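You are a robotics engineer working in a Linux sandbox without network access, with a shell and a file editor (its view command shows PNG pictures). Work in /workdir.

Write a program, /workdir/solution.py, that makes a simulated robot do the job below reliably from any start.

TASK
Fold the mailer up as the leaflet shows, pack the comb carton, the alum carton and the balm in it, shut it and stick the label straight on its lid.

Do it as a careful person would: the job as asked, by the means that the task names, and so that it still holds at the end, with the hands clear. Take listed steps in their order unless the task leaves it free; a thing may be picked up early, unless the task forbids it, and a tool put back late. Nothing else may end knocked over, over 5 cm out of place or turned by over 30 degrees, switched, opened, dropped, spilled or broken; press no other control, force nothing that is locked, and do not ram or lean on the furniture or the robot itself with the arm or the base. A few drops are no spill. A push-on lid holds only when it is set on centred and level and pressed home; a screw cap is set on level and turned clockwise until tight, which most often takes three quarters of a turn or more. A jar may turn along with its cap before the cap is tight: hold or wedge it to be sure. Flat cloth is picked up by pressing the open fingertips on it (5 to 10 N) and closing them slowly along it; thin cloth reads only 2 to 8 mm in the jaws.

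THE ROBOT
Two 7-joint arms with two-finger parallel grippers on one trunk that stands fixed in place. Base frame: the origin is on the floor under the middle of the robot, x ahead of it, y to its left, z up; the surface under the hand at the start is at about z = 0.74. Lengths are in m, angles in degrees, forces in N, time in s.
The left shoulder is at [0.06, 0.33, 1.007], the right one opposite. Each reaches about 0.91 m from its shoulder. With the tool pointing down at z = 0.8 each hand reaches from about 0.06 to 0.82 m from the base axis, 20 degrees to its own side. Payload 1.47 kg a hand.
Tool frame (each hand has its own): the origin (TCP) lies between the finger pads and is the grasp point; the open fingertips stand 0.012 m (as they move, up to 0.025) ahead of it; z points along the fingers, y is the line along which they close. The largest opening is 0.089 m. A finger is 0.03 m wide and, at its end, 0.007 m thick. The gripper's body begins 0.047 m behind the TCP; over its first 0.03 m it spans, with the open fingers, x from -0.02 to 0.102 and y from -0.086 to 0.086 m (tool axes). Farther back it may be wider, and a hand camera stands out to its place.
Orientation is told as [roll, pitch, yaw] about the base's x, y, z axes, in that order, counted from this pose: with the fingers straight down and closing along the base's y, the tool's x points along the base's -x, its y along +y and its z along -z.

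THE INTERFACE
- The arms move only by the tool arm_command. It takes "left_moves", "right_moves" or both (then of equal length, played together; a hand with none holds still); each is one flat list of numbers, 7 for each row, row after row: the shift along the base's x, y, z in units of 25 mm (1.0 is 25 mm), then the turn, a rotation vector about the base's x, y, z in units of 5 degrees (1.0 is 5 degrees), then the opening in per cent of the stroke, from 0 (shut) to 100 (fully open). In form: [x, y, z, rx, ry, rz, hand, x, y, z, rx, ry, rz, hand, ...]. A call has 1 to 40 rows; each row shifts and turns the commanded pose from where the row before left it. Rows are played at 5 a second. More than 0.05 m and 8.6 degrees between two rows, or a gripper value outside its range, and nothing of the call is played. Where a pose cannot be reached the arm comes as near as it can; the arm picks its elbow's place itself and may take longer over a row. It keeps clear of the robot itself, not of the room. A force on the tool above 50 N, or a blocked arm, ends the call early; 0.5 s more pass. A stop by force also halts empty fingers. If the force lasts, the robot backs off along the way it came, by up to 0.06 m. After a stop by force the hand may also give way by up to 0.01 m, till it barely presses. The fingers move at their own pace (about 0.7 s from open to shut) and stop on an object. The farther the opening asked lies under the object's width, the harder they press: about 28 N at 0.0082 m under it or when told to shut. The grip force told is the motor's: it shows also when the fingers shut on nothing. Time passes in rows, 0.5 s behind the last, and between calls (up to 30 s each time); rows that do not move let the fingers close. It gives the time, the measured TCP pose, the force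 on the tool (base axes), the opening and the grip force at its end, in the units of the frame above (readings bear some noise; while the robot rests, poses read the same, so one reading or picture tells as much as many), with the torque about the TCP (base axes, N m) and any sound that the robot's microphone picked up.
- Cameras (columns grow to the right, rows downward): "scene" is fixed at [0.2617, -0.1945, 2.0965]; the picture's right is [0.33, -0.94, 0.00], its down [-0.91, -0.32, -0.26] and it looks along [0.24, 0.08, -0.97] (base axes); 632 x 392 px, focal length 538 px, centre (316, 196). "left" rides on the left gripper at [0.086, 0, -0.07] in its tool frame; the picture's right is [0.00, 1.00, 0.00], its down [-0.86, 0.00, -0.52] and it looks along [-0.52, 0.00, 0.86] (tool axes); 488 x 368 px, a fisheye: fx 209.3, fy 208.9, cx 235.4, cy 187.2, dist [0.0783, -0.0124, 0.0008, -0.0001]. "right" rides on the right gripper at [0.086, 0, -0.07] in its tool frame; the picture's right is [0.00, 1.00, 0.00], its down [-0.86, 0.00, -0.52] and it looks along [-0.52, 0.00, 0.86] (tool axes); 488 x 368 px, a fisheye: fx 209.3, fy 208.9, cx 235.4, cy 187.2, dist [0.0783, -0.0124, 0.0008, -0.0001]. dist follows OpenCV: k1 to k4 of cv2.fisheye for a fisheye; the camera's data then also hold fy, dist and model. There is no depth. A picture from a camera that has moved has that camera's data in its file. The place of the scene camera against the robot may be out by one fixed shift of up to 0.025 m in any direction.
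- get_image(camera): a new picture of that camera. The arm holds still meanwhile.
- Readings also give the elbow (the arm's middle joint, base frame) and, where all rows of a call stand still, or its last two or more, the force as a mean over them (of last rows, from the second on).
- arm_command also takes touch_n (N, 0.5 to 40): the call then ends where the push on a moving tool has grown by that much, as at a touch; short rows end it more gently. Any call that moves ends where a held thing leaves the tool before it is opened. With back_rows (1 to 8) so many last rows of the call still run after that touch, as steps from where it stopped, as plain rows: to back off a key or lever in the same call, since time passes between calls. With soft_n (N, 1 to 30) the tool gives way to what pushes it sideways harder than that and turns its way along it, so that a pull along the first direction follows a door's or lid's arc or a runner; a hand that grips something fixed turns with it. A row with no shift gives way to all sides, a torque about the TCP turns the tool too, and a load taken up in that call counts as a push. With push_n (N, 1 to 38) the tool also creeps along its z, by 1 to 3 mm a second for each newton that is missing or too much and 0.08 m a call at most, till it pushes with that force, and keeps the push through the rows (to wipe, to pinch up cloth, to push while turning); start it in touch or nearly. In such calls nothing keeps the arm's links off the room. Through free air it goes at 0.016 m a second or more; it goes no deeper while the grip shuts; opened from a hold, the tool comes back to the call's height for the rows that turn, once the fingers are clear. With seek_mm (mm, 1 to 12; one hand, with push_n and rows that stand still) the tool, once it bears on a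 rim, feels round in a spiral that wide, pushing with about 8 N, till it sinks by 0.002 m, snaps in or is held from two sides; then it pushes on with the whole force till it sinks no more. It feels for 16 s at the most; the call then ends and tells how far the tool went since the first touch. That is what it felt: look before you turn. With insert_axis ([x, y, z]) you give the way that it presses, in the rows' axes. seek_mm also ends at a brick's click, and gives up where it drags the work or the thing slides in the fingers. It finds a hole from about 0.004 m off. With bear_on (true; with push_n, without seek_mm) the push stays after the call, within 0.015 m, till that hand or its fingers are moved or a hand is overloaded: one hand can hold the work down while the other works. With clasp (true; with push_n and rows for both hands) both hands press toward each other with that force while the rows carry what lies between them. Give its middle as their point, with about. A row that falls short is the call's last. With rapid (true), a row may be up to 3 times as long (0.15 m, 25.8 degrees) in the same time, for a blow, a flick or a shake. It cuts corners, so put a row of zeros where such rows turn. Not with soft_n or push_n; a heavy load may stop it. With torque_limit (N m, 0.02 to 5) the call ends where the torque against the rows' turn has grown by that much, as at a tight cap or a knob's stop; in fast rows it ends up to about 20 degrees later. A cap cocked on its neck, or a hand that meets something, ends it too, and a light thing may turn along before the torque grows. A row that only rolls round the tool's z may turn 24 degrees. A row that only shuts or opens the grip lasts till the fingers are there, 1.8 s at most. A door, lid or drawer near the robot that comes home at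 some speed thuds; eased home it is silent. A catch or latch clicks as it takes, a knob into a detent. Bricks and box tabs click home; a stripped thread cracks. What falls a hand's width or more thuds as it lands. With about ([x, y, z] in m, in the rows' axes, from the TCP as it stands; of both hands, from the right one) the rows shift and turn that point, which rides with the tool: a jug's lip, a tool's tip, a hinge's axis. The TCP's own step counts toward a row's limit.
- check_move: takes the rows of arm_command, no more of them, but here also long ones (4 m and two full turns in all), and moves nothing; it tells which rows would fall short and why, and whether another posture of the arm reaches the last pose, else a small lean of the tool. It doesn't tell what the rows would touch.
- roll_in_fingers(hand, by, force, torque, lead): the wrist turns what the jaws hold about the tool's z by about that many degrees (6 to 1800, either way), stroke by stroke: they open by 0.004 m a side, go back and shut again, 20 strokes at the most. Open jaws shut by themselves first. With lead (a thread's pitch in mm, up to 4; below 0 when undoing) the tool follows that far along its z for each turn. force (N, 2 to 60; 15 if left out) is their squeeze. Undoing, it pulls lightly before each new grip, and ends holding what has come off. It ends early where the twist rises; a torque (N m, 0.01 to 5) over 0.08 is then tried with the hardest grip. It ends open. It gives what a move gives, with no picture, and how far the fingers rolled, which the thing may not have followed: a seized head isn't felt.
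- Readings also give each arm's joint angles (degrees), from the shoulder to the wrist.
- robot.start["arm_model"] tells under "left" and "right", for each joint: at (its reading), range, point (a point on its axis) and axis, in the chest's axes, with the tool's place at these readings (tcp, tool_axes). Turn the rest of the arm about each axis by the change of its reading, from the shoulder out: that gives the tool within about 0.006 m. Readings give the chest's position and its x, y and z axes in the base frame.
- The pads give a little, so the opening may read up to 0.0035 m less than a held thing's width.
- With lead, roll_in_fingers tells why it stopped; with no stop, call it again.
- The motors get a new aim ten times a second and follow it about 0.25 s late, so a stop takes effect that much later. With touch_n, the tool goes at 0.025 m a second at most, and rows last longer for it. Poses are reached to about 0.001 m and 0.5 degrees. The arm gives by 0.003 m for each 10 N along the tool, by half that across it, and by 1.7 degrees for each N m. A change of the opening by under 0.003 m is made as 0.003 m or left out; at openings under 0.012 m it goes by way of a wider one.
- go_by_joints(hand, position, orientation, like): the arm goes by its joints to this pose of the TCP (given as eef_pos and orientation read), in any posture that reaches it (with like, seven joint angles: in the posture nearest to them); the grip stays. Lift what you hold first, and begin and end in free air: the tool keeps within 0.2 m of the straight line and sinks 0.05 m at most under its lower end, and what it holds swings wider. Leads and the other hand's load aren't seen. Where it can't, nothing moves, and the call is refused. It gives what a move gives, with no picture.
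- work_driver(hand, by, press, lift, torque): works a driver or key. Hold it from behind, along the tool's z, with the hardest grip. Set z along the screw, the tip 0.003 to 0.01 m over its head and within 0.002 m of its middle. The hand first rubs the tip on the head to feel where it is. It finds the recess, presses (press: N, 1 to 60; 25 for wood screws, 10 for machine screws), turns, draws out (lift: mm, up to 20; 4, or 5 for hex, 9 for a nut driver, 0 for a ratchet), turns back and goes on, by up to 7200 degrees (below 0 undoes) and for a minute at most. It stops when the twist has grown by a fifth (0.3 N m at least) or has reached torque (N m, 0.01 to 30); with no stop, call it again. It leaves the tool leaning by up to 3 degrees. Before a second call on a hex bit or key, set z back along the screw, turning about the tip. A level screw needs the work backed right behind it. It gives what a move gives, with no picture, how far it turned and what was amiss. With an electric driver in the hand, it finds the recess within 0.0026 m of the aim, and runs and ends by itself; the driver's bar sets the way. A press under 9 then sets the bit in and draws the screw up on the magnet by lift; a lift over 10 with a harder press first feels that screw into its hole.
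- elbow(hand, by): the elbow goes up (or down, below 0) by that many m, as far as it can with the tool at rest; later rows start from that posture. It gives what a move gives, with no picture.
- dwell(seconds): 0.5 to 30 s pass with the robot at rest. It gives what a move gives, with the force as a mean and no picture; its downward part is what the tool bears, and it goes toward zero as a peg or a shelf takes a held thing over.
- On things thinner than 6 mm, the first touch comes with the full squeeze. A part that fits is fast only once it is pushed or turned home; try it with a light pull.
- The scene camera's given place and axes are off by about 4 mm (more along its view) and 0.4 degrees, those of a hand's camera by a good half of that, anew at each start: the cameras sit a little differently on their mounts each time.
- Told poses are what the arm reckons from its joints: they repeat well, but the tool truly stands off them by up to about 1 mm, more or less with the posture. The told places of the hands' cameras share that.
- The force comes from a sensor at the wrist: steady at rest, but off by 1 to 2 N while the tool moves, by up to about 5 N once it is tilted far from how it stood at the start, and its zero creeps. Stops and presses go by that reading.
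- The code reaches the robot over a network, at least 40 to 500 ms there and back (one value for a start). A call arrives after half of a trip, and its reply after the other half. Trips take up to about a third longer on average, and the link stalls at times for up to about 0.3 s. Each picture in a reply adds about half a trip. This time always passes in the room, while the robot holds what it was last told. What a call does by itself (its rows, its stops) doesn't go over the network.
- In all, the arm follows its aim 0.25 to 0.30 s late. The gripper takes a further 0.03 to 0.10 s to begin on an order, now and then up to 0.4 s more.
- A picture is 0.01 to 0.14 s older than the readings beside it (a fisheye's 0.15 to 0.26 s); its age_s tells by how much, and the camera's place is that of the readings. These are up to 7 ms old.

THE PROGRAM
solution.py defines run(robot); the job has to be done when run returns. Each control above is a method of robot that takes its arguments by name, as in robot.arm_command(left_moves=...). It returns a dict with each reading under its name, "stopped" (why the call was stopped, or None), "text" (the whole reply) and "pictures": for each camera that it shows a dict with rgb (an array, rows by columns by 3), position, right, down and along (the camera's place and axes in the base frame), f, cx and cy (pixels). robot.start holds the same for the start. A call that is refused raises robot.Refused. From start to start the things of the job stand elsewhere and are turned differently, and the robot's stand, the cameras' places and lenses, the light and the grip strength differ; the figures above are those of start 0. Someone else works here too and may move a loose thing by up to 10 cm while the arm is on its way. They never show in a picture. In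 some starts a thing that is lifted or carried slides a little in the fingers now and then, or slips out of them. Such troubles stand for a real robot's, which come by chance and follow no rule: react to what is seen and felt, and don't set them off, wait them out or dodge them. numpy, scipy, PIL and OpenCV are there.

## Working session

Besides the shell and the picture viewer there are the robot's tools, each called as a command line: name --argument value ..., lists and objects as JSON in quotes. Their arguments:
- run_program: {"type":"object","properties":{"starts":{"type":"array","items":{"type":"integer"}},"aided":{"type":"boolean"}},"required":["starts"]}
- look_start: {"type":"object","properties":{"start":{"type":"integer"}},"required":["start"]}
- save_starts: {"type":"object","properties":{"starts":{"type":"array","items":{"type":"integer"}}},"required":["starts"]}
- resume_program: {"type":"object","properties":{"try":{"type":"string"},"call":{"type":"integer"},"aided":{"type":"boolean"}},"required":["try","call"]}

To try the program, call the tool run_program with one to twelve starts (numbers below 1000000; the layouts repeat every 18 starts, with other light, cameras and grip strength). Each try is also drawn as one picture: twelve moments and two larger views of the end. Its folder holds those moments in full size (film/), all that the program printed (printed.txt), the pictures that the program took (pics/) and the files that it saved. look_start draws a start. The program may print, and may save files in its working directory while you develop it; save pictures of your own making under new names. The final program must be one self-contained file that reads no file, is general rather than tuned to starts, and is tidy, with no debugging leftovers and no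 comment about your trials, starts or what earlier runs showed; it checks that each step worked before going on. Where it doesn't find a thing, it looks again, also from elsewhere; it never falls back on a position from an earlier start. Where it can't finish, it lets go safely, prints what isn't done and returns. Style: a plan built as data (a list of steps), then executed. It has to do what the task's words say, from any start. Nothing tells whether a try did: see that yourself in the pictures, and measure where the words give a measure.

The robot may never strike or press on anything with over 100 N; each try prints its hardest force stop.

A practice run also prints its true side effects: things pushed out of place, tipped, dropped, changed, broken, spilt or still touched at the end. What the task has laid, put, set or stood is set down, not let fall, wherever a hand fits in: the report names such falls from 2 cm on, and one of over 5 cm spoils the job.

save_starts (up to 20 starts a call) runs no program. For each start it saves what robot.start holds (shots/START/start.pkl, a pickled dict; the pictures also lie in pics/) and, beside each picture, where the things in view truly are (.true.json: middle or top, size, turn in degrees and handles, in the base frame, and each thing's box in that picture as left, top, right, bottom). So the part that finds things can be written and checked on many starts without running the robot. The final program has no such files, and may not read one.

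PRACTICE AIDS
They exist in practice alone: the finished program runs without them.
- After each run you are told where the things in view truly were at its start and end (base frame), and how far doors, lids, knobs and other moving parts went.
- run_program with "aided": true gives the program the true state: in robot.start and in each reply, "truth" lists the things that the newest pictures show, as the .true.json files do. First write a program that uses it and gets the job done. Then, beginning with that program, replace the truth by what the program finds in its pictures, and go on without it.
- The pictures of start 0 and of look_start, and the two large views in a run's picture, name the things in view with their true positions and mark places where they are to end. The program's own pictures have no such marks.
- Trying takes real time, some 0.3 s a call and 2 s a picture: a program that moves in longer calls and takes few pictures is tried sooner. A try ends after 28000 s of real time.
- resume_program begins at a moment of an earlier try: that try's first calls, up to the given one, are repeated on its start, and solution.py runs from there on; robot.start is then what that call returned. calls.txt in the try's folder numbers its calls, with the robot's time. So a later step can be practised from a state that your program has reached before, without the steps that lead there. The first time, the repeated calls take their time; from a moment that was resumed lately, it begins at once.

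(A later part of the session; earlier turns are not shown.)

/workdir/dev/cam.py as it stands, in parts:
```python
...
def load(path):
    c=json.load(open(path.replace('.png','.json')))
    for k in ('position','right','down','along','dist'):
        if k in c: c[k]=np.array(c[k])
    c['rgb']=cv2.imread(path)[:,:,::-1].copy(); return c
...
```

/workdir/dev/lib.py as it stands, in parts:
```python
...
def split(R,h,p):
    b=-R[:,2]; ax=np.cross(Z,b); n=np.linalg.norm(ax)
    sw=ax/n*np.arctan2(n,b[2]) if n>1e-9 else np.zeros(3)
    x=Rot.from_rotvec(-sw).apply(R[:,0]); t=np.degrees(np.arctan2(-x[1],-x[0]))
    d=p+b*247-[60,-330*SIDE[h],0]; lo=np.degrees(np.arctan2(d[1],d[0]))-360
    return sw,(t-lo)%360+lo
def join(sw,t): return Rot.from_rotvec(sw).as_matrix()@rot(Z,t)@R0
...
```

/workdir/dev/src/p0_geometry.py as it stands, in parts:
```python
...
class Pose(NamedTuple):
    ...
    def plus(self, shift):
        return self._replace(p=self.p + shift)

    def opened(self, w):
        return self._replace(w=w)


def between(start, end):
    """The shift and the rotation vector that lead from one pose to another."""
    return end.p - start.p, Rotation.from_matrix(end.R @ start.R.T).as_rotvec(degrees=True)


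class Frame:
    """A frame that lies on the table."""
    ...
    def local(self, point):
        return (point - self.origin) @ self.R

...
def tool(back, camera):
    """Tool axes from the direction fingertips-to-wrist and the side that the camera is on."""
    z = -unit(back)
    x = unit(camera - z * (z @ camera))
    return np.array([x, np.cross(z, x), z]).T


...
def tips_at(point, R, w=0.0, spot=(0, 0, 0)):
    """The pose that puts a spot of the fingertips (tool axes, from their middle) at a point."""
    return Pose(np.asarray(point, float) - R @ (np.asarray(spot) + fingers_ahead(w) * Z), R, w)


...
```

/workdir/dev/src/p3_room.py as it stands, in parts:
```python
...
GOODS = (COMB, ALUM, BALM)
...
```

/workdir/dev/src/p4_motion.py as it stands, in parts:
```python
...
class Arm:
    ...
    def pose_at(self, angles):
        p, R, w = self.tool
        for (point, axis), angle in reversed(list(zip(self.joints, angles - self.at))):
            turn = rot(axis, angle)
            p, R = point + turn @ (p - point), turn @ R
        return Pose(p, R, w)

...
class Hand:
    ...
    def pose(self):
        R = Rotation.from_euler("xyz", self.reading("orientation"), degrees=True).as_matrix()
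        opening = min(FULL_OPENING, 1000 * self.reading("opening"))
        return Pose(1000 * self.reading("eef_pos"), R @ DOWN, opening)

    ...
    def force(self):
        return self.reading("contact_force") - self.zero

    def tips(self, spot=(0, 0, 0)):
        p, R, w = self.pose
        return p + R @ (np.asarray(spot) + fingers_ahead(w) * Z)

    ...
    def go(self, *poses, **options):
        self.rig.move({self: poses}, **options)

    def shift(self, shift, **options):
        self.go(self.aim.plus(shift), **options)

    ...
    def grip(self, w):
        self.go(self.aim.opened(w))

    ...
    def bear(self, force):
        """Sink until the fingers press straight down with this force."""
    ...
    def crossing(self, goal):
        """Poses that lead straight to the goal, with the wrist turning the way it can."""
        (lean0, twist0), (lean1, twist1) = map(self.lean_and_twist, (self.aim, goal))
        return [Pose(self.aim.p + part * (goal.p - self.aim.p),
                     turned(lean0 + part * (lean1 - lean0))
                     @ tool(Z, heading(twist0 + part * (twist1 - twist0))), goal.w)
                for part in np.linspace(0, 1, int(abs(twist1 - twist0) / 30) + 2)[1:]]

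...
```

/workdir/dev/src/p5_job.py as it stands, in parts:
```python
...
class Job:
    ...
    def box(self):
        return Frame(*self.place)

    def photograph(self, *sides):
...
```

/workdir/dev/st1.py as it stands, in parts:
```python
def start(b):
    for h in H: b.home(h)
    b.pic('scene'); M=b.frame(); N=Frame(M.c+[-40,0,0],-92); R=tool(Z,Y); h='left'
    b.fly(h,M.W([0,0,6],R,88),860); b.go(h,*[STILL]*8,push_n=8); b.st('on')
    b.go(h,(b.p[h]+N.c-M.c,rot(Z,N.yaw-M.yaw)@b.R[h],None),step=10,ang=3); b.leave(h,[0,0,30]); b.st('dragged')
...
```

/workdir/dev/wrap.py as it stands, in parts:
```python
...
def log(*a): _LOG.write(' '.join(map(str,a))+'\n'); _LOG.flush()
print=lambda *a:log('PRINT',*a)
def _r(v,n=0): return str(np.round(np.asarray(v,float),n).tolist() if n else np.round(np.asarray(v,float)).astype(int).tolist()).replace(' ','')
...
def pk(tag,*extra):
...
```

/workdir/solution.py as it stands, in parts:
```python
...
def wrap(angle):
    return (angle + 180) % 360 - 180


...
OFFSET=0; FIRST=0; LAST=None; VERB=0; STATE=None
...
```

```bash
cd /workdir/dev; cat mk; cat wrap.py; sed -n '698,736p' ../runs/063_start34/calls.txt | awk '{printf "%s %s %s | ", $1,$2,$4}'
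```

```text
#!/usr/bin/env python
"""mk final | mk [run=NNN first=i] [last=j] [tries=n] [verb=1]"""
import sys,glob,pickle,zlib,base64,py_compile
src=''.join(open(f).read() for f in sorted(glob.glob('/workdir/dev/src/p*.py')))
if sys.argv[1:]!=['final']:
    o=dict(a.split('=') for a in sys.argv[1:]); first=int(o.get('first',0)); n=0; st=None
    if 'run' in o:
        d=glob.glob(f'/workdir/runs/{o["run"]}*')[0]; n,S=pickle.load(open(glob.glob(d+'/**/dev.pkl',recursive=True)[0],'rb'))['states'][first]; st=base64.b64encode(zlib.compress(pickle.dumps(S))).decode()
        print('resume',d.split('/')[-1],n)
    src+=f'\nOFFSET={n}; FIRST={first}; LAST={o.get("last")}; VERB={o.get("verb",0)}; STATE={st!r}\n'+(f'ATTEMPTS={o["tries"]}\n' if 'tries' in o else '')+open('/workdir/dev/wrap.py').read()
    if 'exp' in o: src+='\n'+open('/workdir/dev/'+o['exp']).read()
open('/workdir/solution.py','w').write(src); py_compile.compile('/workdir/solution.py',doraise=True)


# ======== dev wrapper
import pickle as _pk, base64 as _b64, traceback as _tb, time as _time, sys as _sys
_LOG=open('log.txt','w')
def log(*a): _LOG.write(' '.join(map(str,a))+'\n'); _LOG.flush()
print=lambda *a:log('PRINT',*a)
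def _r(v,n=0): return str(np.round(np.asarray(v,float),n).tolist() if n else np.round(np.asarray(v,float)).astype(int).tolist()).replace(' ','')
_N={'front':('fw','mailer front wall'),'back':('bw','mailer back wall'),'lid':('l','mailer lid'),'flap':('tf','mailer tuck flap')}
for _s,_w in ((-1,'left'),(1,'right')):
    for _k,_a,_n in (('front ear','fe','front ear'),('back ear','be','back ear'),('wing','lw','lid wing'),('outer','ow','outer wall'),('top','wt','wall top'),('inner','iw','inner wall')): _N[_k,_s]=(_w[0]+_a,f'mailer {_w} {_n}')
class _Spy:
    def __init__(s,r,n): s._r=r; s.n=n; s.T={}; s.at={}; s.Refused=r.Refused; s.start=r.start; s.take(r.start); s.last=r.start
    def take(s,r):
        for t in r.get('truth',[]): s.T[t['name']]=t; s.at[t['name']]=s.n
    def __getattr__(s,k):
        f=getattr(s._r,k)
        def g(**kw):
            try: r=f(**kw)
            except s.Refused as e: log('   refused',s.n,k,kw.get('hand'),str(e)[:130]); raise
            s.n+=1; s.take(r); s.last={**s.last,**r}
            if VERB>1 and k=='arm_command': log('   ',s.n,*[f"{h.name[0]}{_r(JOB.box.local(h.tips()),1)}F{_r(JOB.box.R.T@h.force)}" for h in [setattr(JOB.rig,'reply',{**JOB.rig.reply,**r})][:0]+list(JOB.hands.values())],{a:b for a,b in kw.items() if a in('push_n','touch_n')} or '','M' if 'now the measured' in r['text'] else '')
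            if r.get('heard'): log('   heard',r['heard'],'at',s.n)
            if r.get('stopped'): log('   stop',s.n,r['stopped'][:90])
            return r
        return g
def _say(job):
    r=SPY.last
    for h in job.hands.values(): log('    ',h.name[0],_r(h.pose.p),_r(r[h.name+'_orientation']),'F',_r(h.force),'w',round(h.pose.w,1),'q',_r(r[h.name+'_joint angles']))
    log('    ',[l[:230] for l in r['text'].split('\n') if l.strip() and not l.startswith(('left_','right_','time','chest','left j','right j','stopped'))])
def _cmp(job,tag='',full=False,est=None):
    m=SPY.T.get('mailer'); e=est or job.mailer
    if not m: return log(' ',SPY.n,tag,_r([e['x'],e['y'],e['yaw']]))
    d=np.array([e['x']-m['centre'][0]*1000,e['y']-m['centre'][1]*1000,wrap(e['yaw']-m['yaw'])]); o=[]
    for k,(a,n) in _N.items():
        if n in SPY.T and SPY.at[n]>=SPY.n-2:
            t=SPY.T[n]['now']
            if abs(t-e.get(k,0))>(4 if k in('front','back','lid') else 10) or abs(t-_SH.get(k,0))>(6 if not full else 2): o.append(f"{a}={t:.0f}/{e.get(k,0):.0f}"); _SH[k]=t
    if o or full or np.abs(d[:2]).max()>1.6 or abs(d[2])>1.1 or m['tilt']>1: log(' ',SPY.n,tag,_r([e['x'],e['y'],e['yaw']]),'err',_r(d,1),*o,*([f"tilt{m['tilt']}"] if m['tilt']>1 else []))
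    _ERR.append(np.abs(d))
_SH={}; _ERR=[]
def _dump(job):
    d={k:v for k,v in job.__dict__.items() if k in('mailer','folds','cameras','room','feeder')}; d['lifted']=set(job.lifted)
    d=dict(d,cameras={k:c.__dict__ for k,c in job.cameras.items()},room=job.room and {k:((v.clip(-254,254)/2).round().astype(np.int8)) for k,v in job.room.__dict__.items() if k!='grid'},feeder=job.feeder and job.feeder.__dict__,
           goods={g.name:f and f.__dict__ for g,f in job.goods.items()},hands={s:dict(holds=h.holds,carries=h.carries and tuple(h.carries),zero=h.zero,aim=tuple(h.aim)) for s,h in job.hands.items()})
    return _pk.loads(_pk.dumps(d))
def _new(c,d): o=c.__new__(c); o.__dict__.update(d); return o
def _load(job,d):
    d=dict(d); H=d.pop('hands'); G=d.pop('goods'); job.__dict__.update(d)
    job.cameras={k:_new(Camera,v) for k,v in d['cameras'].items()}; job.room=_new(Room,{**{k:v.astype(float)*(2 if v.dtype==np.int8 else 1) for k,v in d['room'].items()},'grid':Grid(550,0,450,750,4)}); job.feeder=d['feeder'] and _new(Frame,d['feeder'])
    job.goods={g:G[g.name] and _new(Frame,G[g.name]) for g in GOODS if g.name in G}
    job.lifted=set(d.get('lifted',()))
    for g in GOODS:
        if g.name in d.get('packed',()): job.goods.pop(g)
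    for s,h in job.hands.items(): h.__dict__.update(H[s]); h.aim=Pose(*h.aim); h.carries=h.carries and Pose(*h.carries)
_look=Job.look
def _look2(job,*a,**k):
    before=dict(mailer=dict(job.mailer),folds=dict(job.folds),args=a,cameras={k:c.__dict__ for k,c in job.cameras.items()})
    try: return _look(job,*a,**k)
    finally:
        _LOOKS.append(dict(before,n=SPY.n,after=dict(job.mailer),T={k:v for k,v in SPY.T.items() if SPY.at[k]>=SPY.n-1},eyes=[v.told_eye for v in job.views]))
        c,d=agreement(MAILER,job.mailer,job.views); _cmp(job,f'look {c}/{d}',c<60 or d>c/8)
Job.look=_look2; _LOOKS=[]
_need=need
def need(c,m):
    if not c: log('  NEED',SPY.n,m,'<',*[f'{f.name}:{(f.line or "")[:0]}{f.lineno}' for f in _tb.extract_stack()[-5:-1]]); _say(JOB)
    _need(c,m)
def _trace(name,after):
    f=globals()[name]
    def g(*a,**k): r=f(*a,**k); after(r,*a); return r
    globals()[name]=g
def _ferr(f,n,k):
    t=SPY.T.get(n)
    return None if f is None else _r([*(f.origin[:2]-np.array(t['centre'][:2])*1000),(f.yaw-t['yaw']+k/2)%k-k/2]) if t else _r([*f.origin[:2],f.yaw])
_trace('find_good',lambda r,g,*a:log('  found',g.name[:4],_ferr(r,g.name,180 if g!=BALM else 1)) if VERB else 0)
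_trace('find_feeder',lambda r,*a:log('  found label',_ferr(r,'label',360)))
_trace('set_aside',lambda r,job,g,a:log('  aside',g.name,_r(job.goods[g].origin[:2])))
_trace('steer',lambda r,job,s,c,route:log('  steer',s,c,'to',_r(route[-1]),'via',_r(route[len(route)//3]),'got',_r([job.mailer[k] for k in('x','y','yaw')])))
def tr(tag,*extra): _cmp(JOB,tag+' '+' '.join(map(str,extra))+' '+' '.join(h.name[0].upper()+_r(JOB.box.R.T@h.force) for h in JOB.hands.values() if np.linalg.norm(h.force)>2.5),True)
def pk(tag,*extra):
    if not SPY.T: return
    for c in ('scene','left','right'):
        SPY.get_image(camera=c)
        if all(SPY.at.get(k,0)>SPY.n-3 for k in ('mailer','mailer back wall','mailer lid','mailer tuck flap')+(('label',) if 'label' in JOB.lifted else ())): break
    m=SPY.T['mailer']; B=Frame(m['centre'][0]*1000,m['centre'][1]*1000,m['yaw']); o=[]
    for k in ('back','lid','flap')+((('wing',-1),('wing',1)) if JOB.folds.get('flap') else ())+((('top',-1),('inner',-1),('top',1),('inner',1)) if 'click' in tag else ()):
        a,n=_N[k]
        if SPY.at.get(n,0)>SPY.n-3 and 'label' not in JOB.lifted: o.append(f"{a}={SPY.T[n]['now']:.0f}")
    if 'label' in JOB.lifted: t=SPY.T['label']; o.append(f"lab{_r(B.local(np.array(t['centre'])*1000))} {wrap(t['yaw']-m['yaw'])} tilt{t['tilt']}")
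    log('  ',SPY.n,'PK',tag,*extra,*o,'off',_r([*JOB.box.local(B.origin)[:2],wrap(B.yaw-JOB.box.yaw)]),*([f"tilt{m['tilt']}"] if m['tilt']>1 else []),*(h.name[0].upper()+_r(JOB.box.R.T@h.force,1) for h in JOB.hands.values() if np.linalg.norm(h.force)>1.5))
def run(robot):
    global SPY,JOB
    SPY=_Spy(robot,OFFSET); states={}; T0=_time.time()
    if STATE:
        import zlib
        job=JOB=Job.__new__(Job); job.rig=Rig(SPY); job.hands=dict(zip(SIDES,job.rig.hands)); job.views=[]; _load(job,_pk.loads(zlib.decompress(_b64.b64decode(STATE))))
    else: job=JOB=Job(SPY)
    try:
        for i,step in list(enumerate(PLAN))[FIRST:LAST]:
            states[i]=(SPY.n,_dump(job)); n0=SPY.n
            if VERB: log('==',i,step.aim,'@',SPY.n)
            ok=carry_out(job,step); _cmp(job,f'<{i} {step.action.__name__} @{n0}',True)
            if i==0: log('  mounts',*[_r(c.mount,2) for c in job.cameras.values()],'stations',*[_r(best_place(job.room,s)[:2]) for s in STATIONS])
            if not ok: log('FAILED',i,step.aim); break
        else: states[i+1]=(SPY.n,_dump(job)); log('END',SPY.n,'t',round(SPY.last['time']),'max err',_r(np.max(_ERR,0),1) if _ERR else '')
    except Exception: log(_tb.format_exc()[-900:])
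    log('wall',_time.strftime('%H:%M',_time.gmtime(T0)),_time.strftime('%H:%M',_time.gmtime()),'cpu',round(_time.process_time()))
    _pk.dump(dict(states=states,looks=_LOOKS),open('dev.pkl','wb'))
698 1128.6 dwell | 699 1128.9 get_image | 700 1129.3 get_image | 701 1133.3 arm_command | 702 1136.2 arm_command | 703 1138.2 arm_command | 704 1139.5 dwell | 705 1139.7 get_image | 706 1140.1 get_image | 707 1144.8 arm_command | 708 1145.0 get_image | 709 1149.1 arm_command | 710 1149.4 get_image | 711 1151.7 arm_command | 712 1151.9 get_image | 713 1156.6 arm_command | 714 1159.3 arm_command | 715 1160.8 arm_command | 716 1162.2 arm_command | 717 1163.2 arm_command | 718 1164.3 arm_command | 719 1165.3 arm_command | 720 1166.3 arm_command | 721 1167.2 arm_command | 722 1168.2 arm_command | 723 1169.2 arm_command | 724 1170.2 arm_command | 725 1171.6 arm_command | 726 1172.7 arm_command | 727 1174.3 go_by_joints | 728 1175.2 arm_command | 729 1176.4 arm_command | 730 1178.0 go_by_joints | 731 1179.5 arm_command | 732 1181.0 go_by_joints | 733 1182.0 arm_command | 734 1183.2 dwell | 735 1183.5 get_image | 736 1183.9 get_image | 
```

```bash
cd /workdir/runs/063_start34; ls film | head -20; ls pics | awk -F_ '$1>=715 && $1<=790' | grep png | tr '\n' ' '; for r in 063_start22 063_start25 063_start28 063_start31 063_start30 063_start26 063_start21 063_start18; do grep -h -E "PK (bent|42|59)" ../$r/log.txt | tail -3| cut -c1-140; done
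```

```text
00_0s.png
01_52s.png
02_125s.png
03_182s.png
04_264s.png
05_421s.png
06_650s.png
07_803s.png
08_993s.png
09_1149s.png
10_1291s.png
11_1327s.png
715_right.png 722_left.png 723_right.png 727_left.png 728_right.png 745_left.png 746_right.png 753_left.png 754_right.png 761_left.png 762_right.png 764_scene.png 766_scene.png 768_scene.png    718 PK bent bw=89 l=4 tf=115 llw=95 rlw=102 off [-1,0,0] L[-0.7,-1.5,15.6] R[2.1,-3.1,8.8]
   720 PK 42 bw=90 l=38 tf=115 llw=95 rlw=102 off [-1,1,0] L[-0.7,-1.3,15.2] R[1.9,-2.5,8.2]
   722 PK 59 bw=90 l=57 tf=115 llw=95 rlw=102 off [-1,1,0] L[-0.8,-1.1,15.2] R[0.5,-3.9,6.5]
   705 PK bent bw=88 l=3 tf=115 llw=96 rlw=102 off [-1,0,0] L[-0.4,-1.6,14.8] R[2.1,-3.2,8.5]
   707 PK 42 bw=89 l=38 tf=115 llw=96 rlw=102 off [-1,0,0] L[-0.4,-1.3,14.2] R[3.3,-2.9,8.4]
   709 PK 59 bw=89 l=57 tf=115 llw=96 rlw=102 off [-1,0,1] L[-0.4,-1.0,14.4] R[1.1,-4.4,6.4]
   705 PK bent bw=89 l=4 tf=115 llw=96 rlw=102 off [2,1,1] L[-1.1,-1.7,16.6] R[1.6,-2.6,6.9]
   707 PK 42 bw=90 l=39 tf=115 llw=96 rlw=102 off [1,1,1] L[-1.4,-1.4,16.5] R[3.2,-3.2,9.3]
   709 PK 59 bw=91 l=53 tf=115 llw=96 rlw=102 off [1,1,1] L[-1.4,-1.2,16.3] R[1.1,-0.2,2.6]
   708 PK bent bw=89 l=3 tf=115 llw=101 rlw=101 off [1,-2,-1] L[-0.6,-2.3,15.9] R[1.1,-2.8,6.1]
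   710 PK 42 bw=89 l=37 tf=115 llw=101 rlw=101 off [1,-1,-1] L[-0.4,-1.9,15.4] R[2.1,-4.2,8.6]
   712 PK 59 bw=88 l=55 tf=115 llw=101 rlw=101 off [1,-1,-1] L[-0.4,-1.7,15.5] R[0.0,-3.9,7.4]
   711 PK bent bw=89 l=3 tf=120 llw=94 rlw=94 off [-1,-1,0] L[-0.8,-2.0,15.5] R[-0.0,-1.6,2.8]
   713 PK 42 bw=91 l=32 tf=123 llw=94 rlw=94 off [-1,-1,0] L[-0.4,-1.8,15.4] R[1.2,-0.0,6.7]
   715 PK 59 bw=91 l=50 tf=122 llw=94 rlw=96 off [-1,-1,0] L[-0.4,-1.5,15.0] R[1.6,-1.1,7.7]
   795 PK bent bw=89 l=3 tf=115 llw=101 rlw=94 off [0,1,0] L[-2.6,-1.6,15.6] R[2.4,-3.4,9.9]
   797 PK 42 bw=89 l=40 tf=115 llw=101 rlw=94 off [0,1,0] L[-2.9,-1.3,15.1] R[2.6,-2.2,8.6]
   799 PK 59 bw=89 l=57 tf=115 llw=101 rlw=94 off [0,1,0] L[-2.8,-1.4,15.5] R[1.4,-2.7,6.9]
   734 PK bent bw=88 l=4 tf=115 llw=94 rlw=102 off [0,-1,0] L[-0.7,-1.6,16.4] R[1.8,-3.4,7.7]
   736 PK 42 bw=90 l=38 tf=115 llw=94 rlw=102 off [0,-1,0] L[-0.5,-0.6,15.8] R[2.8,-3.3,8.5]
   738 PK 59 bw=89 l=56 tf=115 llw=94 rlw=102 off [0,0,0] L[-0.3,-0.4,15.5] R[2.2,-3.2,7.5]
   791 PK bent bw=88 l=4 tf=115 llw=96 rlw=102 off [1,0,-1] L[-0.3,-1.4,14.5] R[1.3,-3.1,7.8]
   793 PK 42 bw=90 l=37 tf=115 llw=96 rlw=102 off [1,1,-1] L[-0.5,-0.8,14.4] R[1.7,-2.8,9.9]
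   795 PK 59 bw=89 l=57 tf=115 llw=96 rlw=102 off [1,1,-1] L[-0.5,-0.9,14.5] R[1.4,-3.6,7.3]
```

```bash
cd /workdir/dev; cat > s/t.py <<'E'
from dv import *
import pickle
for d in sorted(glob.glob('/workdir/runs/06[23]*')):
    try: D=pickle.load(open(d+'/dev.pkl','rb'))
    except Exception: continue
    if 21 not in D['states']: continue
    n=D['states'][21][0]; T={}
    for l in D['looks']:
        if l['n']<=n+30: T.update(l['T'])
    m=T['mailer']; B=Frame(m['centre'][0]*1000,m['centre'][1]*1000,m['yaw']); o=[]
    for g in GOODS:
        t=T[g.name]; o.append(f"{g.name[:4]} {np.round(B.local(np.array(t['centre'])*1000)).astype(int)} {(t['yaw']-m['yaw']+90)%180-90:.0f} t{t['tilt']}")
    print(d[-11:],*o,'fw',round(T['mailer front wall']['now']))
E
./py s/t.py | cut -c1-600
```

```text
062_start18 comb [-9 -8 11] 0 t0 alum [-35   3  26] -90 t0 balm [21  3 26] -10 t0 fw 91
062_start26 comb [ 0 -8 11] 3 t0 alum [-26   2  26] -90 t0 balm [28 -1 26] -16 t0 fw 91
062_start27 comb [  3 -15  11] 7 t0 alum [-36  11  21] 89 t19 balm [26 -2 26] -7 t0 fw 91
062_start33 comb [  3 -18  11] 7 t0 alum [-38  10  20] -86 t19 balm [ 6 16 19] 50 t22 fw 90
063_start18 comb [ -1 -16  11] 6 t0 alum [-40  12  21] -90 t19 balm [24 -3 26] -10 t0 fw 91
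063_start21 comb [  3 -17  11] 5 t0 alum [-37  12  21] 89 t19 balm [26 -4 26] -18 t0 fw 90
063_start22 comb [  2 -16  11] 6 t0 alum [-38  11  21] 89 t19 balm [30 -2 26] -64 t0 fw 91
063_start23 comb [  0 -11  11] 3 t0 alum [-27  11  23] -87 t25 balm [28 -3 26] -73 t0 fw 91
063_start25 comb [  2 -16  11] 7 t0 alum [-39  11  21] -87 t19 balm [29  0 26] 58 t0 fw 90
063_start26 comb [ 1 -7 11] 2 t0 alum [-27   3  26] 89 t0 balm [29  0 26] -17 t0 fw 90
063_start28 comb [ -1 -17  11] 6 t0 alum [-41  11  20] 89 t18 balm [24 -2 26] 51 t0 fw 91
063_start30 comb [-6 -8 11] 0 t0 alum [-33   3  26] 89 t0 balm [23  0 26] 39 t0 fw 91
063_start31 comb [ -4 -19  11] 4 t0 alum [-42  11  20] -89 t19 balm [ 2 15 19] -76 t21 fw 91
063_start34 comb [ -2 -16  11] 7 t0 alum [-41  11  21] 89 t19 balm [26 -3 26] -13 t0 fw 91
```

```bash
cd /workdir/dev; cp -r src old/src_ctx9; cat > mk <<'E'
#!/usr/bin/env python
"""mk final | mk [run=NNN,MMM first=i,j] [last=j,k] [tries=n] [verb=1]"""
import sys,glob,pickle,zlib,base64,py_compile
src=''.join(open(f).read() for f in sorted(glob.glob('/workdir/dev/src/p*.py')))
if sys.argv[1:]!=['final']:
    o=dict(a.split('=') for a in sys.argv[1:]); R=[]
    if 'run' in o:
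        runs=o['run'].split(',')
        for r,first,last in zip(runs,o['first'].split(','),o['last'].split(',') if 'last' in o else ['None']*len(runs)):
            d=glob.glob(f'/workdir/runs/{r}*')[0]; n,S=pickle.load(open(glob.glob(d+'/**/dev.pkl',recursive=True)[0],'rb'))['states'][int(first)]
            R.append((n,int(first),eval(last),[S['hands'][s]['aim'][0].tolist() for s in (-1,1)],base64.b64encode(zlib.compress(pickle.dumps(S))).decode()))
            print('resume',d.split('/')[-1],n)
    src+=f'\nRESUMES={R!r}\nOFFSET=0; FIRST=0; LAST={None if R else o.get("last")}; VERB={o.get("verb",0)}; STATE=None\n'+(f'ATTEMPTS={o["tries"]}\n' if 'tries' in o else '')+open('/workdir/dev/wrap.py').read()
    if 'exp' in o: src+='\n'+open('/workdir/dev/'+o['exp']).read()
open('/workdir/solution.py','w').write(src); py_compile.compile('/workdir/solution.py',doraise=True)
E
cat > s/e.py <<'E'
s=open('wrap.py').read()
s=s.replace("""    global SPY,JOB
    SPY=""","""    global SPY,JOB,OFFSET,FIRST,LAST,STATE
    if RESUMES: OFFSET,FIRST,LAST,_,STATE=min(RESUMES,key=lambda r:np.abs(np.array(r[3])-1000*np.array([robot.start[h+'_eef_pos'] for h in('left','right')])).sum())
    SPY=""")
s=s.replace("""if 'click' in tag else ()):""","""+('front',('outer',-1),('outer',1)) if 'click' in tag else ()):""").replace("""((('top',-1),('inner',-1),('top',1),('inner',1)) +('front'""","""((('top',-1),('inner',-1),('top',1),('inner',1))+('front'""")
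open('wrap.py','w').write(s)
E
python s/e.py; grep -n "'click' in tag" wrap.py | cut -c1-300; cat ed.py
```

```text
86:    for k in ('back','lid','flap')+((('wing',-1),('wing',1)) if JOB.folds.get('flap') else ())+((('top',-1),('inner',-1),('top',1),('inner',1))+('front',('outer',-1),('outer',1)) if 'click' in tag else ()):
def sub(p,*pairs):
    s=open('/workdir/dev/src/'+p).read()
    for a,b in zip(pairs[::2],pairs[1::2]):
        assert s.count(a)>=1,(p,a); s=s.replace(a,b)
    open('/workdir/dev/src/'+p,'w').write(s)
def cut(p,a,b,new):
    s=open('/workdir/dev/src/'+p).read(); i=s.index(a); j=s.index(b,i) if b else len(s)
    open('/workdir/dev/src/'+p,'w').write(s[:i]+new+s[j:])
```

```bash
cd /workdir/dev; cat > s/e1.py <<'E'
def seat_tab(job, s, force):
    hand, clicks = job.hands[s], job.rig.clicks
    hand.grip(0); hand.shift(4 * Z, step=1); pinched = hand.pose.w; pk('click pinched',pinched)
    hand.grip(pinched + 4); hand.shift(-9 * Z, step=3)
    hand.go(*[hand.aim.opened(30)] * 2, hand.aim.opened(30).plus(60 * Z))
    pk('click open')
    R=tool((0, -0.1, 1), Y)
    for i,(u,v,f) in enumerate(((80,-10,12),(80,20,18),(77,-10,18),(83,-10,18),(74,-10,18),(80,-10,18),(80,-10,30))):
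        if i==1:
            hand.go(job.box(tips_at((s*70,0,110),R))); a=hand.aim
            hand.go(*hand.crossing(job.box(tips_at((s*60,0,100),tool(Z,-s*X))))); job.photograph(s); log('  photo'); hand.go(*hand.crossing(a))
        if i==5: job.hands[-s].grip(20)
        hand.go(*(job.box(tips_at((s * u, v, z), R)) for z in (85, 85, 70)))
        try: hand.bear(f)
        except Trouble: pass
        pk('click',u,v,f,_r(job.box.local(hand.tips()),1))
        hand.shift(30 * Z)
        if job.rig.clicks > clicks: break
    return True
_tr=trace
def trace(job,hand,pose_at,angles,**o):
    if pose_at.__name__!='on_lid' or 'flap' not in job.folds: return _tr(job,hand,pose_at,angles,**o)
    A=list(angles)
    for i in range(0,len(A),2):
        _tr(job,hand,pose_at,A[i:i+2]); pk('lid',round(A[i:i+2][-1]),_r(hand.pose.p-hand.aim.p,1),_r(between(hand.aim,hand.pose)[1],1),round(hand.pose.w))
        if i in(6,10): job.photograph()
E
./mk run=063_start30,063_start26,063_start34 first=13,12,21 last=14,13,22 tries=1 exp=s/e1.py
```

```text
resume 063_start30 417
resume 063_start26 396
resume 063_start34 680
```

resume_program --try "063_start30" --call 417 --aided true

```text
start 30: the program ran to its end; ended at 701 s after 53 calls; force stops 0; side effects: order box front is still touched; picture: runs/064_start30/film.png
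truly, at the start (base frame, m): mailer middle [0.35, 0.031, 0.741], turned -83.0 degrees; comb carton middle [0.465, 0.235, 0.748], turned 22.0 degrees; mailer inside top [0.354, 0.031, 0.743], turned -83.0 degrees; alum carton middle [0.432, 0.398, 0.748], turned -84.0 degrees; balm middle [0.323, 0.382, 0.748], turned -111.0 degrees; label middle [0.335, -0.263, 0.815], turned -84.0 degrees; mailer back wall middle [0.426, 0.04, 0.741], turned to -0.0 degrees (shut 90.0, open 0.0); mailer lid middle [0.5, 0.048, 0.741], turned to -0.0 degrees (shut 90.0, open 0.0); mailer right back ear middle [0.435, -0.059, 0.741], turned to 0.0 degrees (shut 90.0, open 0.0); mailer right lid wing middle [0.509, -0.047, 0.741], turned to 0.0 degrees (shut 90.0, open 0.0); mailer tuck flap middle [0.57, 0.056, 0.741], turned to -0.0 degrees (shut 90.0, open 0.0); mailer right outer wall middle [0.363, -0.084, 0.741], turned to -0.0 degrees (shut 90.0, open 0.0); mailer left lid wing middle [0.487, 0.143, 0.741], turned to 0.0 degrees (shut 90.0, open 0.0); mailer left back ear middle [0.413, 0.137, 0.741], turned to 0.0 degrees (shut 90.0, open 0.0); mailer right wall top middle [0.367, -0.12, 0.741], turned to -0.0 degrees (shut 90.0, open 0.0); mailer right inner wall middle [0.371, -0.155, 0.741], turned to -0.0 degrees (shut 90.0, open 0.0)
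truly, at the end (base frame, m): mailer middle [0.474, 0.076, 0.742], turned -90.0 degrees; comb carton middle [0.528, 0.475, 0.748], turned 22.0 degrees; mailer inside top [0.478, 0.076, 0.743], turned -90.0 degrees; alum carton middle [0.432, 0.398, 0.748], turned -84.0 degrees; balm middle [0.323, 0.382, 0.748], turned -111.0 degrees; label middle [0.335, -0.263, 0.815], turned -84.0 degrees; mailer front wall middle [0.43, 0.077, 0.774], turned to 89.7 degrees (shut 90.0, open 0.0); mailer left inner wall middle [0.474, 0.153, 0.775], turned to 92.7 degrees (shut 90.0, open 0.0); mailer left wall top middle [0.474, 0.157, 0.807], turned to 86.6 degrees (shut 90.0, open 0.0); mailer left outer wall middle [0.474, 0.16, 0.774], turned to 89.6 degrees (shut 90.0, open 0.0); mailer left back ear middle [0.517, 0.156, 0.778], turned to 89.1 degrees (shut 90.0, open 0.0); mailer back wall middle [0.534, 0.076, 0.77], turned to 59.4 degrees (shut 90.0, open 0.0); mailer right inner wall middle [0.473, 0.0, 0.775], turned to 93.2 degrees (shut 90.0, open 0.0); mailer right wall top middle [0.473, -0.004, 0.807], turned to 86.2 degrees (shut 90.0, open 0.0); mailer right outer wall middle [0.473, -0.007, 0.774], turned to 89.6 degrees (shut 90.0, open 0.0); mailer right back ear middle [0.516, -0.004, 0.778], turned to 89.1 degrees (shut 90.0, open 0.0)
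truly, parts that move: mailer back wall turns from 90 (shut) to 0 (open) degrees: -0 at the start, -0 to 138 on the way, 59.4 at the end; mailer lid turns from 90 (shut) to 0 (open) degrees: -0 at the start, -0.8 to 12.4 on the way, -0.1 at the end; mailer right back ear turns from 90 (shut) to 0 (open) degrees: 0 at the start, -3.4 to 90 on the way, 89.1 at the end; mailer right lid wing turns from 90 (shut) to 0 (open) degrees: 0 at the start, -0.1 to 4 on the way, 1.1 at the end; mailer tuck flap turns from 90 (shut) to 0 (open) degrees: -0 at the start, -0 to 1.6 on the way, 0.8 at the end; mailer right outer wall turns from 90 (shut) to 0 (open) degrees: -0 at the start, -0 to 90.4 on the way, 89.6 at the end; mailer left lid wing turns from 90 (shut) to 0 (open) degrees: 0 at the start, -0.2 to 0.6 on the way, 0.5 at the end; mailer left back ear turns from 90 (shut) to 0 (open) degrees: 0 at the start, -3.4 to 90 on the way, 89.1 at the end
```

resume_program --try "063_start34" --call 680 --aided true

```text
start 34: the program ran to its end; ended at 1192 s after 71 calls; force stops 0; side effects: none; picture: runs/065_start34/film.png
truly, at the start (base frame, m): mailer middle [0.336, 0.134, 0.741], turned -108.0 degrees; comb carton middle [0.608, 0.345, 0.748], turned 3.0 degrees; mailer inside top [0.34, 0.133, 0.743], turned -108.0 degrees; alum carton middle [0.421, 0.384, 0.748], turned 163.0 degrees; balm middle [0.367, 0.495, 0.748], turned 44.0 degrees; label middle [0.324, -0.238, 0.815], turned -73.0 degrees; mailer lid middle [0.479, 0.087, 0.741], turned to -0.0 degrees (shut 90.0, open 0.0); mailer back wall middle [0.409, 0.11, 0.741], turned to -0.0 degrees (shut 90.0, open 0.0); mailer right lid wing middle [0.449, -0.003,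 0.741], turned to 0.0 degrees (shut 90.0, open 0.0); mailer tuck flap middle [0.547, 0.065, 0.741], turned to -0.0 degrees (shut 90.0, open 0.0); mailer right back ear middle [0.376, 0.017, 0.741], turned to 0.0 degrees (shut 90.0, open 0.0); mailer left lid wing middle [0.508, 0.178, 0.741], turned to 0.0 degrees (shut 90.0, open 0.0); mailer left back ear middle [0.438, 0.205, 0.741], turned to 0.0 degrees (shut 90.0, open 0.0); mailer right outer wall middle [0.3, 0.024, 0.741], turned to -0.0 degrees (shut 90.0, open 0.0); mailer left inner wall middle [0.394, 0.312, 0.741], turned to -0.0 degrees (shut 90.0, open 0.0); mailer right wall top middle [0.289, -0.01, 0.741], turned to -0.0 degrees (shut 90.0, open 0.0)
truly, at the end (base frame, m): label middle [0.324, -0.238, 0.815], turned -73.0 degrees; mailer right wall top middle [0.465, 0.05, 0.806], turned to 93.1 degrees (shut 90.0, open 0.0); mailer left wall top middle [0.481, 0.21, 0.807], turned to 84.8 degrees (shut 90.0, open 0.0); mailer right lid wing middle [0.464, 0.061, 0.791], turned to 95.1 degrees (shut 90.0, open 0.0); mailer left lid wing middle [0.478, 0.197, 0.791], turned to 101.6 degrees (shut 90.0, open 0.0); mailer right outer wall middle [0.464, 0.047, 0.774], turned to 89.6 degrees (shut 90.0, open 0.0); mailer left outer wall middle [0.481, 0.213, 0.774], turned to 89.6 degrees (shut 90.0, open 0.0); mailer left inner wall middle [0.48, 0.206, 0.775], turned to 94.6 degrees (shut 90.0, open 0.0); mailer lid middle [0.474, 0.13, 0.814], turned to 79.1 degrees (shut 90.0, open 0.0); label feeder middle [0.382, -0.221, 0.777], turned -73.0 degrees; mailer tuck flap middle [0.433, 0.134, 0.793], turned to 99.0 degrees (shut 90.0, open 0.0); mailer front wall middle [0.429, 0.135, 0.774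], turned to 89.4 degrees (shut 90.0, open 0.0); mailer leaflet middle [0.812, 0.028, 0.873], turned -81.0 degrees
truly, parts that move: mailer lid turns from 90 (shut) to 0 (open) degrees: -0 at the start, -11.6 to 80.1 on the way, 79.1 at the end; mailer back wall turns from 90 (shut) to 0 (open) degrees: -0 at the start, -0 to 138.6 on the way, 90.6 at the end; mailer right lid wing turns from 90 (shut) to 0 (open) degrees: 0 at the start, -1.4 to 172 on the way, 95.1 at the end; mailer tuck flap turns from 90 (shut) to 0 (open) degrees: -0 at the start, -0 to 115 on the way, 99 at the end; mailer right back ear turns from 90 (shut) to 0 (open) degrees: 0 at the start, -4.2 to 90 on the way, 89.3 at the end; mailer left lid wing turns from 90 (shut) to 0 (open) degrees: 0 at the start, -6.5 to 172 on the way, 101.6 at the end; mailer left back ear turns from 90 (shut) to 0 (open) degrees: 0 at the start, -4.2 to 90 on the way, 89.3 at the end; mailer right outer wall turns from 90 (shut) to 0 (open) degrees: -0 at the start, -0 to 90.4 on the way, 89.6 at the end
```

```bash
cd /workdir/dev; ./last 2 200
```

```text
# 064_start30
  427 look 169/0 [473,76,-90] err [1.5,0.1,0.5] fw=90/90 bw=59/59 lfe=89/89 lbe=89/89 low=90/92 lwt=87/86 liw=93/94 rfe=83/82
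   450 PK click pinched 9.2 lwt=87 liw=93 rwt=70 riw=110 fw=90 low=90 row=90 off [1,-1,0] L[1.8,-0.4,5.7] R[-2.6,0.4,-2.7]
   456 PK click open bw=59 lwt=87 liw=93 rwt=78 riw=101 fw=90 low=90 row=90 off [0,-1,0] L[1.2,0.7,3.9]
   heard click at 457
   463 PK click 80 -10 12 [79.7,-10.0,69.0] lwt=87 liw=93 rwt=86 riw=94 fw=90 low=90 row=90 off [0,-1,0] L[0.8,0.4,4.9] R[0.3,-3.6,10.2]
  470 look 134/0 [475,76,-91] err [1.3,0.0,-0.6] rbe=89/89 row=90/90 rwt=86/86 riw=93/94
  470 <13 roll_side @417 [475,76,-91] err [1.3,0.0,-0.6]
END 470 t 700 max err [1.5,0.1,0.6]
wall 21:09 21:12 cpu 7
# 065_start34
   stop 684 stopped in row 1 (left hand): the held thing left the tool; the commanded pose is now the 
  692 look 141/0 [471,132,-95] err [-0.6,1.6,-0.2] fw=90/91 bw=89/90 tf=64/66 lfe=89/89 lbe=89/89 llw=102/101 low=90/88 lwt=85/86 liw=95/94
   refused 699 go_by_joints right it found no way there; nothing moved
   refused 700 go_by_joints right it found no way there; nothing moved
  705 look 132/0 [472,131,-95] err [0.2,1.4,1.0] rlw=95/102
   707 PK bent bw=89 l=4 tf=115 llw=102 rlw=95 off [1,0,-1] L[-0.1,-2.2,15.1] R[1.5,-2.9,7.1]
   709 PK 42 bw=90 l=36 tf=115 llw=102 rlw=95 off [1,1,-1] L[-0.2,-1.7,14.6] R[2.4,-2.5,8.1]
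   711 PK 59 bw=90 l=54 tf=115 llw=102 rlw=95 off [1,1,-1] L[-0.1,-1.5,14.7] R[0.1,-1.9,6.0]
   713 PK lid 63 [0.9,-0.6,3.1] [-0.0,-2.7,-0.2] 44 bw=91 l=57 tf=110 llw=102 rlw=95 off [1,1,-1] L[-0.2,-1.5,14.7] R[-0.3,0.7,3.9]
   715 PK lid 67 [1.8,-0.7,3.6] [-0.0,-2.7,0.0] 51 bw=91 l=59 tf=109 llw=102 rlw=95 off [1,1,-1] L[-0.3,-1.6,14.8] R[-0.7,3.0,3.9]
   717 PK lid 71 [1.3,-0.9,3.2] [-0.0,-2.6,-0.1] 58 bw=91 l=64 tf=108 llw=102 rlw=95 off [1,1,-1] L[-0.4,-1.6,14.9] R[-0.9,2.3,3.8]
   719 PK lid 76 [1.1,-0.9,2.4] [0.1,-2.8,-0.1] 66 bw=91 l=68 tf=106 llw=102 rlw=95 off [1,1,-1] L[-0.2,-1.2,14.6] R[0.6,1.6,3.9]
   724 PK lid 80 [0.9,-0.9,2.3] [-0.2,-2.7,-0.2] 66 bw=91 l=74 tf=103 llw=102 rlw=95 off [1,1,-1] L[-0.2,-1.4,14.9] R[-0.4,1.6,3.2]
   726 PK lid 84 [0.4,-1.0,2.1] [-0.1,-2.7,-0.2] 66 bw=91 l=78 tf=100 llw=102 rlw=95 off [1,1,-1] L[-0.1,-1.4,14.5] R[-0.6,1.2,3.6]
   731 PK lid 88 [0.7,-0.8,4.4] [-0.2,-2.9,-0.3] 66 bw=91 l=79 tf=99 llw=102 rlw=95 off [1,1,-1] L[-0.2,-1.3,14.5] R[1.4,1.1,6.9]
   733 PK lid 90 [1.5,-0.9,5.5] [-0.2,-3.1,-0.3] 66 bw=91 l=79 tf=99 llw=102 rlw=95 off [1,1,-1] L[-0.3,-1.2,14.6] R[1.6,1.4,7.7]
  749 look 166/0 [472,132,-95] err [-0.5,1.8,0.6] l=79/91 tf=99/88 rfe=89/89 row=90/89 rwt=93/86 riw=86/94
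  749 <21 shut_lid @680 [472,132,-95] err [-0.5,1.8,0.6] l=79/91 tf=99/88
END 749 t 1191 max err [0.6,1.8,1.0]
wall 21:46 21:49 cpu 12
```

```bash
cd /workdir/dev; cat > s/e1.py <<'E'
def seat_tab(job, s, force):
    hand, clicks = job.hands[s], job.rig.clicks
    pk('click before',_r(job.box.local(hand.tips()),1))
    hand.grip(0); pk('click gripped',hand.pose.w); hand.shift(4 * Z, step=1); pinched = hand.pose.w; pk('click pinched',pinched,_r(job.box.local(hand.tips()),1))
    for i in range(6):
        hand.shift(-3 * Z, step=1.5); pk('click down',hand.pose.w,_r(job.box.local(hand.tips()),1))
        if hand.force[2]>36 or job.rig.clicks>clicks: break
    hand.go(*[hand.pose.opened(30)] * 2, hand.pose.opened(30).plus(60 * Z))
    pk('click open')
    R=tool((0, -0.1, 1), Y)
    hand.go(*(job.box(tips_at((s * 80, -10, z), R)) for z in (85, 85, 70)))
    hand.bear(12)
    pk('click',_r(job.box.local(hand.tips()),1))
    hand.shift(30 * Z)
    return True
E
./mk run=063_start30 first=13 last=14 tries=1 exp=s/e1.py
```

```text
resume 063_start30 417
```

resume_program --try "063_start30" --call 417 --aided true

```text
start 30: the program ran to its end; ended at 706 s after 77 calls; force stops 0; side effects: order box front is still touched; picture: runs/066_start30/film.png
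truly, at the start (base frame, m): mailer middle [0.35, 0.031, 0.741], turned -83.0 degrees; comb carton middle [0.465, 0.235, 0.748], turned 22.0 degrees; mailer inside top [0.354, 0.031, 0.743], turned -83.0 degrees; alum carton middle [0.432, 0.398, 0.748], turned -84.0 degrees; balm middle [0.323, 0.382, 0.748], turned -111.0 degrees; label middle [0.335, -0.263, 0.815], turned -84.0 degrees; mailer back wall middle [0.426, 0.04, 0.741], turned to -0.0 degrees (shut 90.0, open 0.0); mailer lid middle [0.5, 0.048, 0.741], turned to -0.0 degrees (shut 90.0, open 0.0); mailer right back ear middle [0.435, -0.059, 0.741], turned to 0.0 degrees (shut 90.0, open 0.0); mailer right lid wing middle [0.509, -0.047, 0.741], turned to 0.0 degrees (shut 90.0, open 0.0); mailer tuck flap middle [0.57, 0.056, 0.741], turned to -0.0 degrees (shut 90.0, open 0.0); mailer right outer wall middle [0.363, -0.084, 0.741], turned to -0.0 degrees (shut 90.0, open 0.0); mailer left lid wing middle [0.487, 0.143, 0.741], turned to 0.0 degrees (shut 90.0, open 0.0); mailer left back ear middle [0.413, 0.137, 0.741], turned to 0.0 degrees (shut 90.0, open 0.0); mailer right wall top middle [0.367, -0.12, 0.741], turned to -0.0 degrees (shut 90.0, open 0.0); mailer right inner wall middle [0.371, -0.155, 0.741], turned to -0.0 degrees (shut 90.0, open 0.0)
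truly, at the end (base frame, m): mailer middle [0.472, 0.077, 0.742], turned -90.0 degrees; comb carton middle [0.528, 0.475, 0.748], turned 22.0 degrees; mailer inside top [0.476, 0.077, 0.743], turned -90.0 degrees; alum carton middle [0.432, 0.398, 0.748], turned -84.0 degrees; balm middle [0.323, 0.382, 0.748], turned -111.0 degrees; label middle [0.335, -0.263, 0.815], turned -84.0 degrees; mailer front wall middle [0.428, 0.077, 0.774], turned to 89.9 degrees (shut 90.0, open 0.0); mailer left inner wall middle [0.472, 0.154, 0.775], turned to 92.8 degrees (shut 90.0, open 0.0); mailer left wall top middle [0.472, 0.157, 0.807], turned to 86.6 degrees (shut 90.0, open 0.0); mailer left outer wall middle [0.472, 0.161, 0.774], turned to 89.6 degrees (shut 90.0, open 0.0); mailer left back ear middle [0.515, 0.157, 0.778], turned to 89.1 degrees (shut 90.0, open 0.0); mailer back wall middle [0.532, 0.077, 0.77], turned to 59.4 degrees (shut 90.0, open 0.0); mailer right inner wall middle [0.471, 0.001, 0.776], turned to 96.1 degrees (shut 90.0, open 0.0); mailer right wall top middle [0.471, -0.003, 0.807], turned to 83.2 degrees (shut 90.0, open 0.0); mailer right outer wall middle [0.471, -0.006, 0.774], turned to 89.6 degrees (shut 90.0, open 0.0); mailer right back ear middle [0.514, -0.003, 0.778], turned to 89.1 degrees (shut 90.0, open 0.0)
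truly, parts that move: mailer back wall turns from 90 (shut) to 0 (open) degrees: -0 at the start, -0 to 59.4 on the way, 59.4 at the end; mailer lid turns from 90 (shut) to 0 (open) degrees: -0 at the start, -0.1 to -0 on the way, -0.1 at the end; mailer right back ear turns from 90 (shut) to 0 (open) degrees: 0 at the start, 0 to 90 on the way, 89.1 at the end; mailer right lid wing turns from 90 (shut) to 0 (open) degrees: 0 at the start, 0 to 1.1 on the way, 1.1 at the end; mailer tuck flap turns from 90 (shut) to 0 (open) degrees: -0 at the start, -0 to 0.8 on the way, 0.8 at the end; mailer right outer wall turns from 90 (shut) to 0 (open) degrees: -0 at the start, -0 to 90.4 on the way, 89.6 at the end; mailer left lid wing turns from 90 (shut) to 0 (open) degrees: 0 at the start, 0 to 0.5 on the way, 0.5 at the end; mailer left back ear turns from 90 (shut) to 0 (open) degrees: 0 at the start, 0 to 89.1 on the way, 89.1 at the end
```

```bash
cd /workdir/dev; ./last 1 200
```

```text
# 066_start30
  427 look 174/0 [472,76,-90] err [1.2,-0.9,0.5] fw=90/90 bw=59/59 lfe=89/89 lbe=89/90 low=90/92 lwt=87/86 liw=93/94 rfe=83/82 rbe=76/82
   448 PK click before [76.7,-15.7,30.0] lwt=87 liw=93 rwt=86 riw=81 fw=90 low=90 row=89 off [2,-1,1] L[4.4,-0.4,3.2] R[-5.5,0.2,0.5]
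   452 PK click gripped 9.6 lwt=87 liw=93 rwt=70 riw=110 fw=90 low=90 row=90 off [0,-1,1] L[3.2,0.5,3.0] R[-1.9,-1.1,3.4]
   456 PK click pinched 9.2 [80.4,-16.0,30.8] lwt=87 liw=93 rwt=70 riw=110 fw=90 low=90 row=90 off [1,-2,0] L[3.3,-0.3,3.2] R[-4.7,0.2,-2.0]
   460 PK click down 9.2 [80.3,-16.2,30.3] lwt=87 liw=93 rwt=70 riw=110 fw=90 low=90 row=90 off [1,-1,0] L[3.5,0.1,2.6] R[-3.2,-0.5,1.1]
   464 PK click down 9.2 [80.0,-16.0,30.3] lwt=87 liw=93 rwt=70 riw=110 fw=90 low=90 row=90 off [1,-1,0] L[3.3,0.4,2.7] R[-1.6,-2.4,6.6]
   468 PK click down 9.2 [79.8,-15.5,30.2] lwt=87 liw=93 rwt=70 riw=110 fw=90 low=90 row=90 off [0,-1,1] L[2.8,0.5,2.6] R[0.4,-4.8,12.3]
   472 PK click down 9.2 [79.7,-15.4,30.1] lwt=87 liw=93 rwt=72 riw=108 fw=90 low=90 row=90 off [0,-1,1] L[2.5,1.0,1.9] R[1.7,-5.9,17.9]
   heard click at 473
   476 PK click down 9.6 [79.5,-15.0,28.8] lwt=87 liw=93 rwt=81 riw=99 fw=90 low=90 row=90 off [0,-1,1] L[2.5,0.9,2.5] R[3.5,-7.7,22.1]
   480 PK click open bw=59 lwt=87 liw=93 rwt=81 riw=98 fw=90 low=90 row=90 off [-1,-1,1] L[0.6,0.2,2.3]
   487 PK click [78.9,-9.2,69.1] bw=59 lwt=87 liw=93 rwt=83 riw=96 fw=90 low=90 row=90 off [-1,-1,1] L[-0.4,-0.2,3.2] R[1.5,-2.3,10.1]
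  494 look 135/0 [473,77,-91] err [1.3,-0.4,-0.6] rbe=89/89 row=90/90 rwt=83/86 riw=96/94
  494 <13 roll_side @417 [473,77,-91] err [1.3,-0.4,-0.6]
END 494 t 705 max err [1.5,0.9,0.6]
wall 21:52 21:56 cpu 6
```

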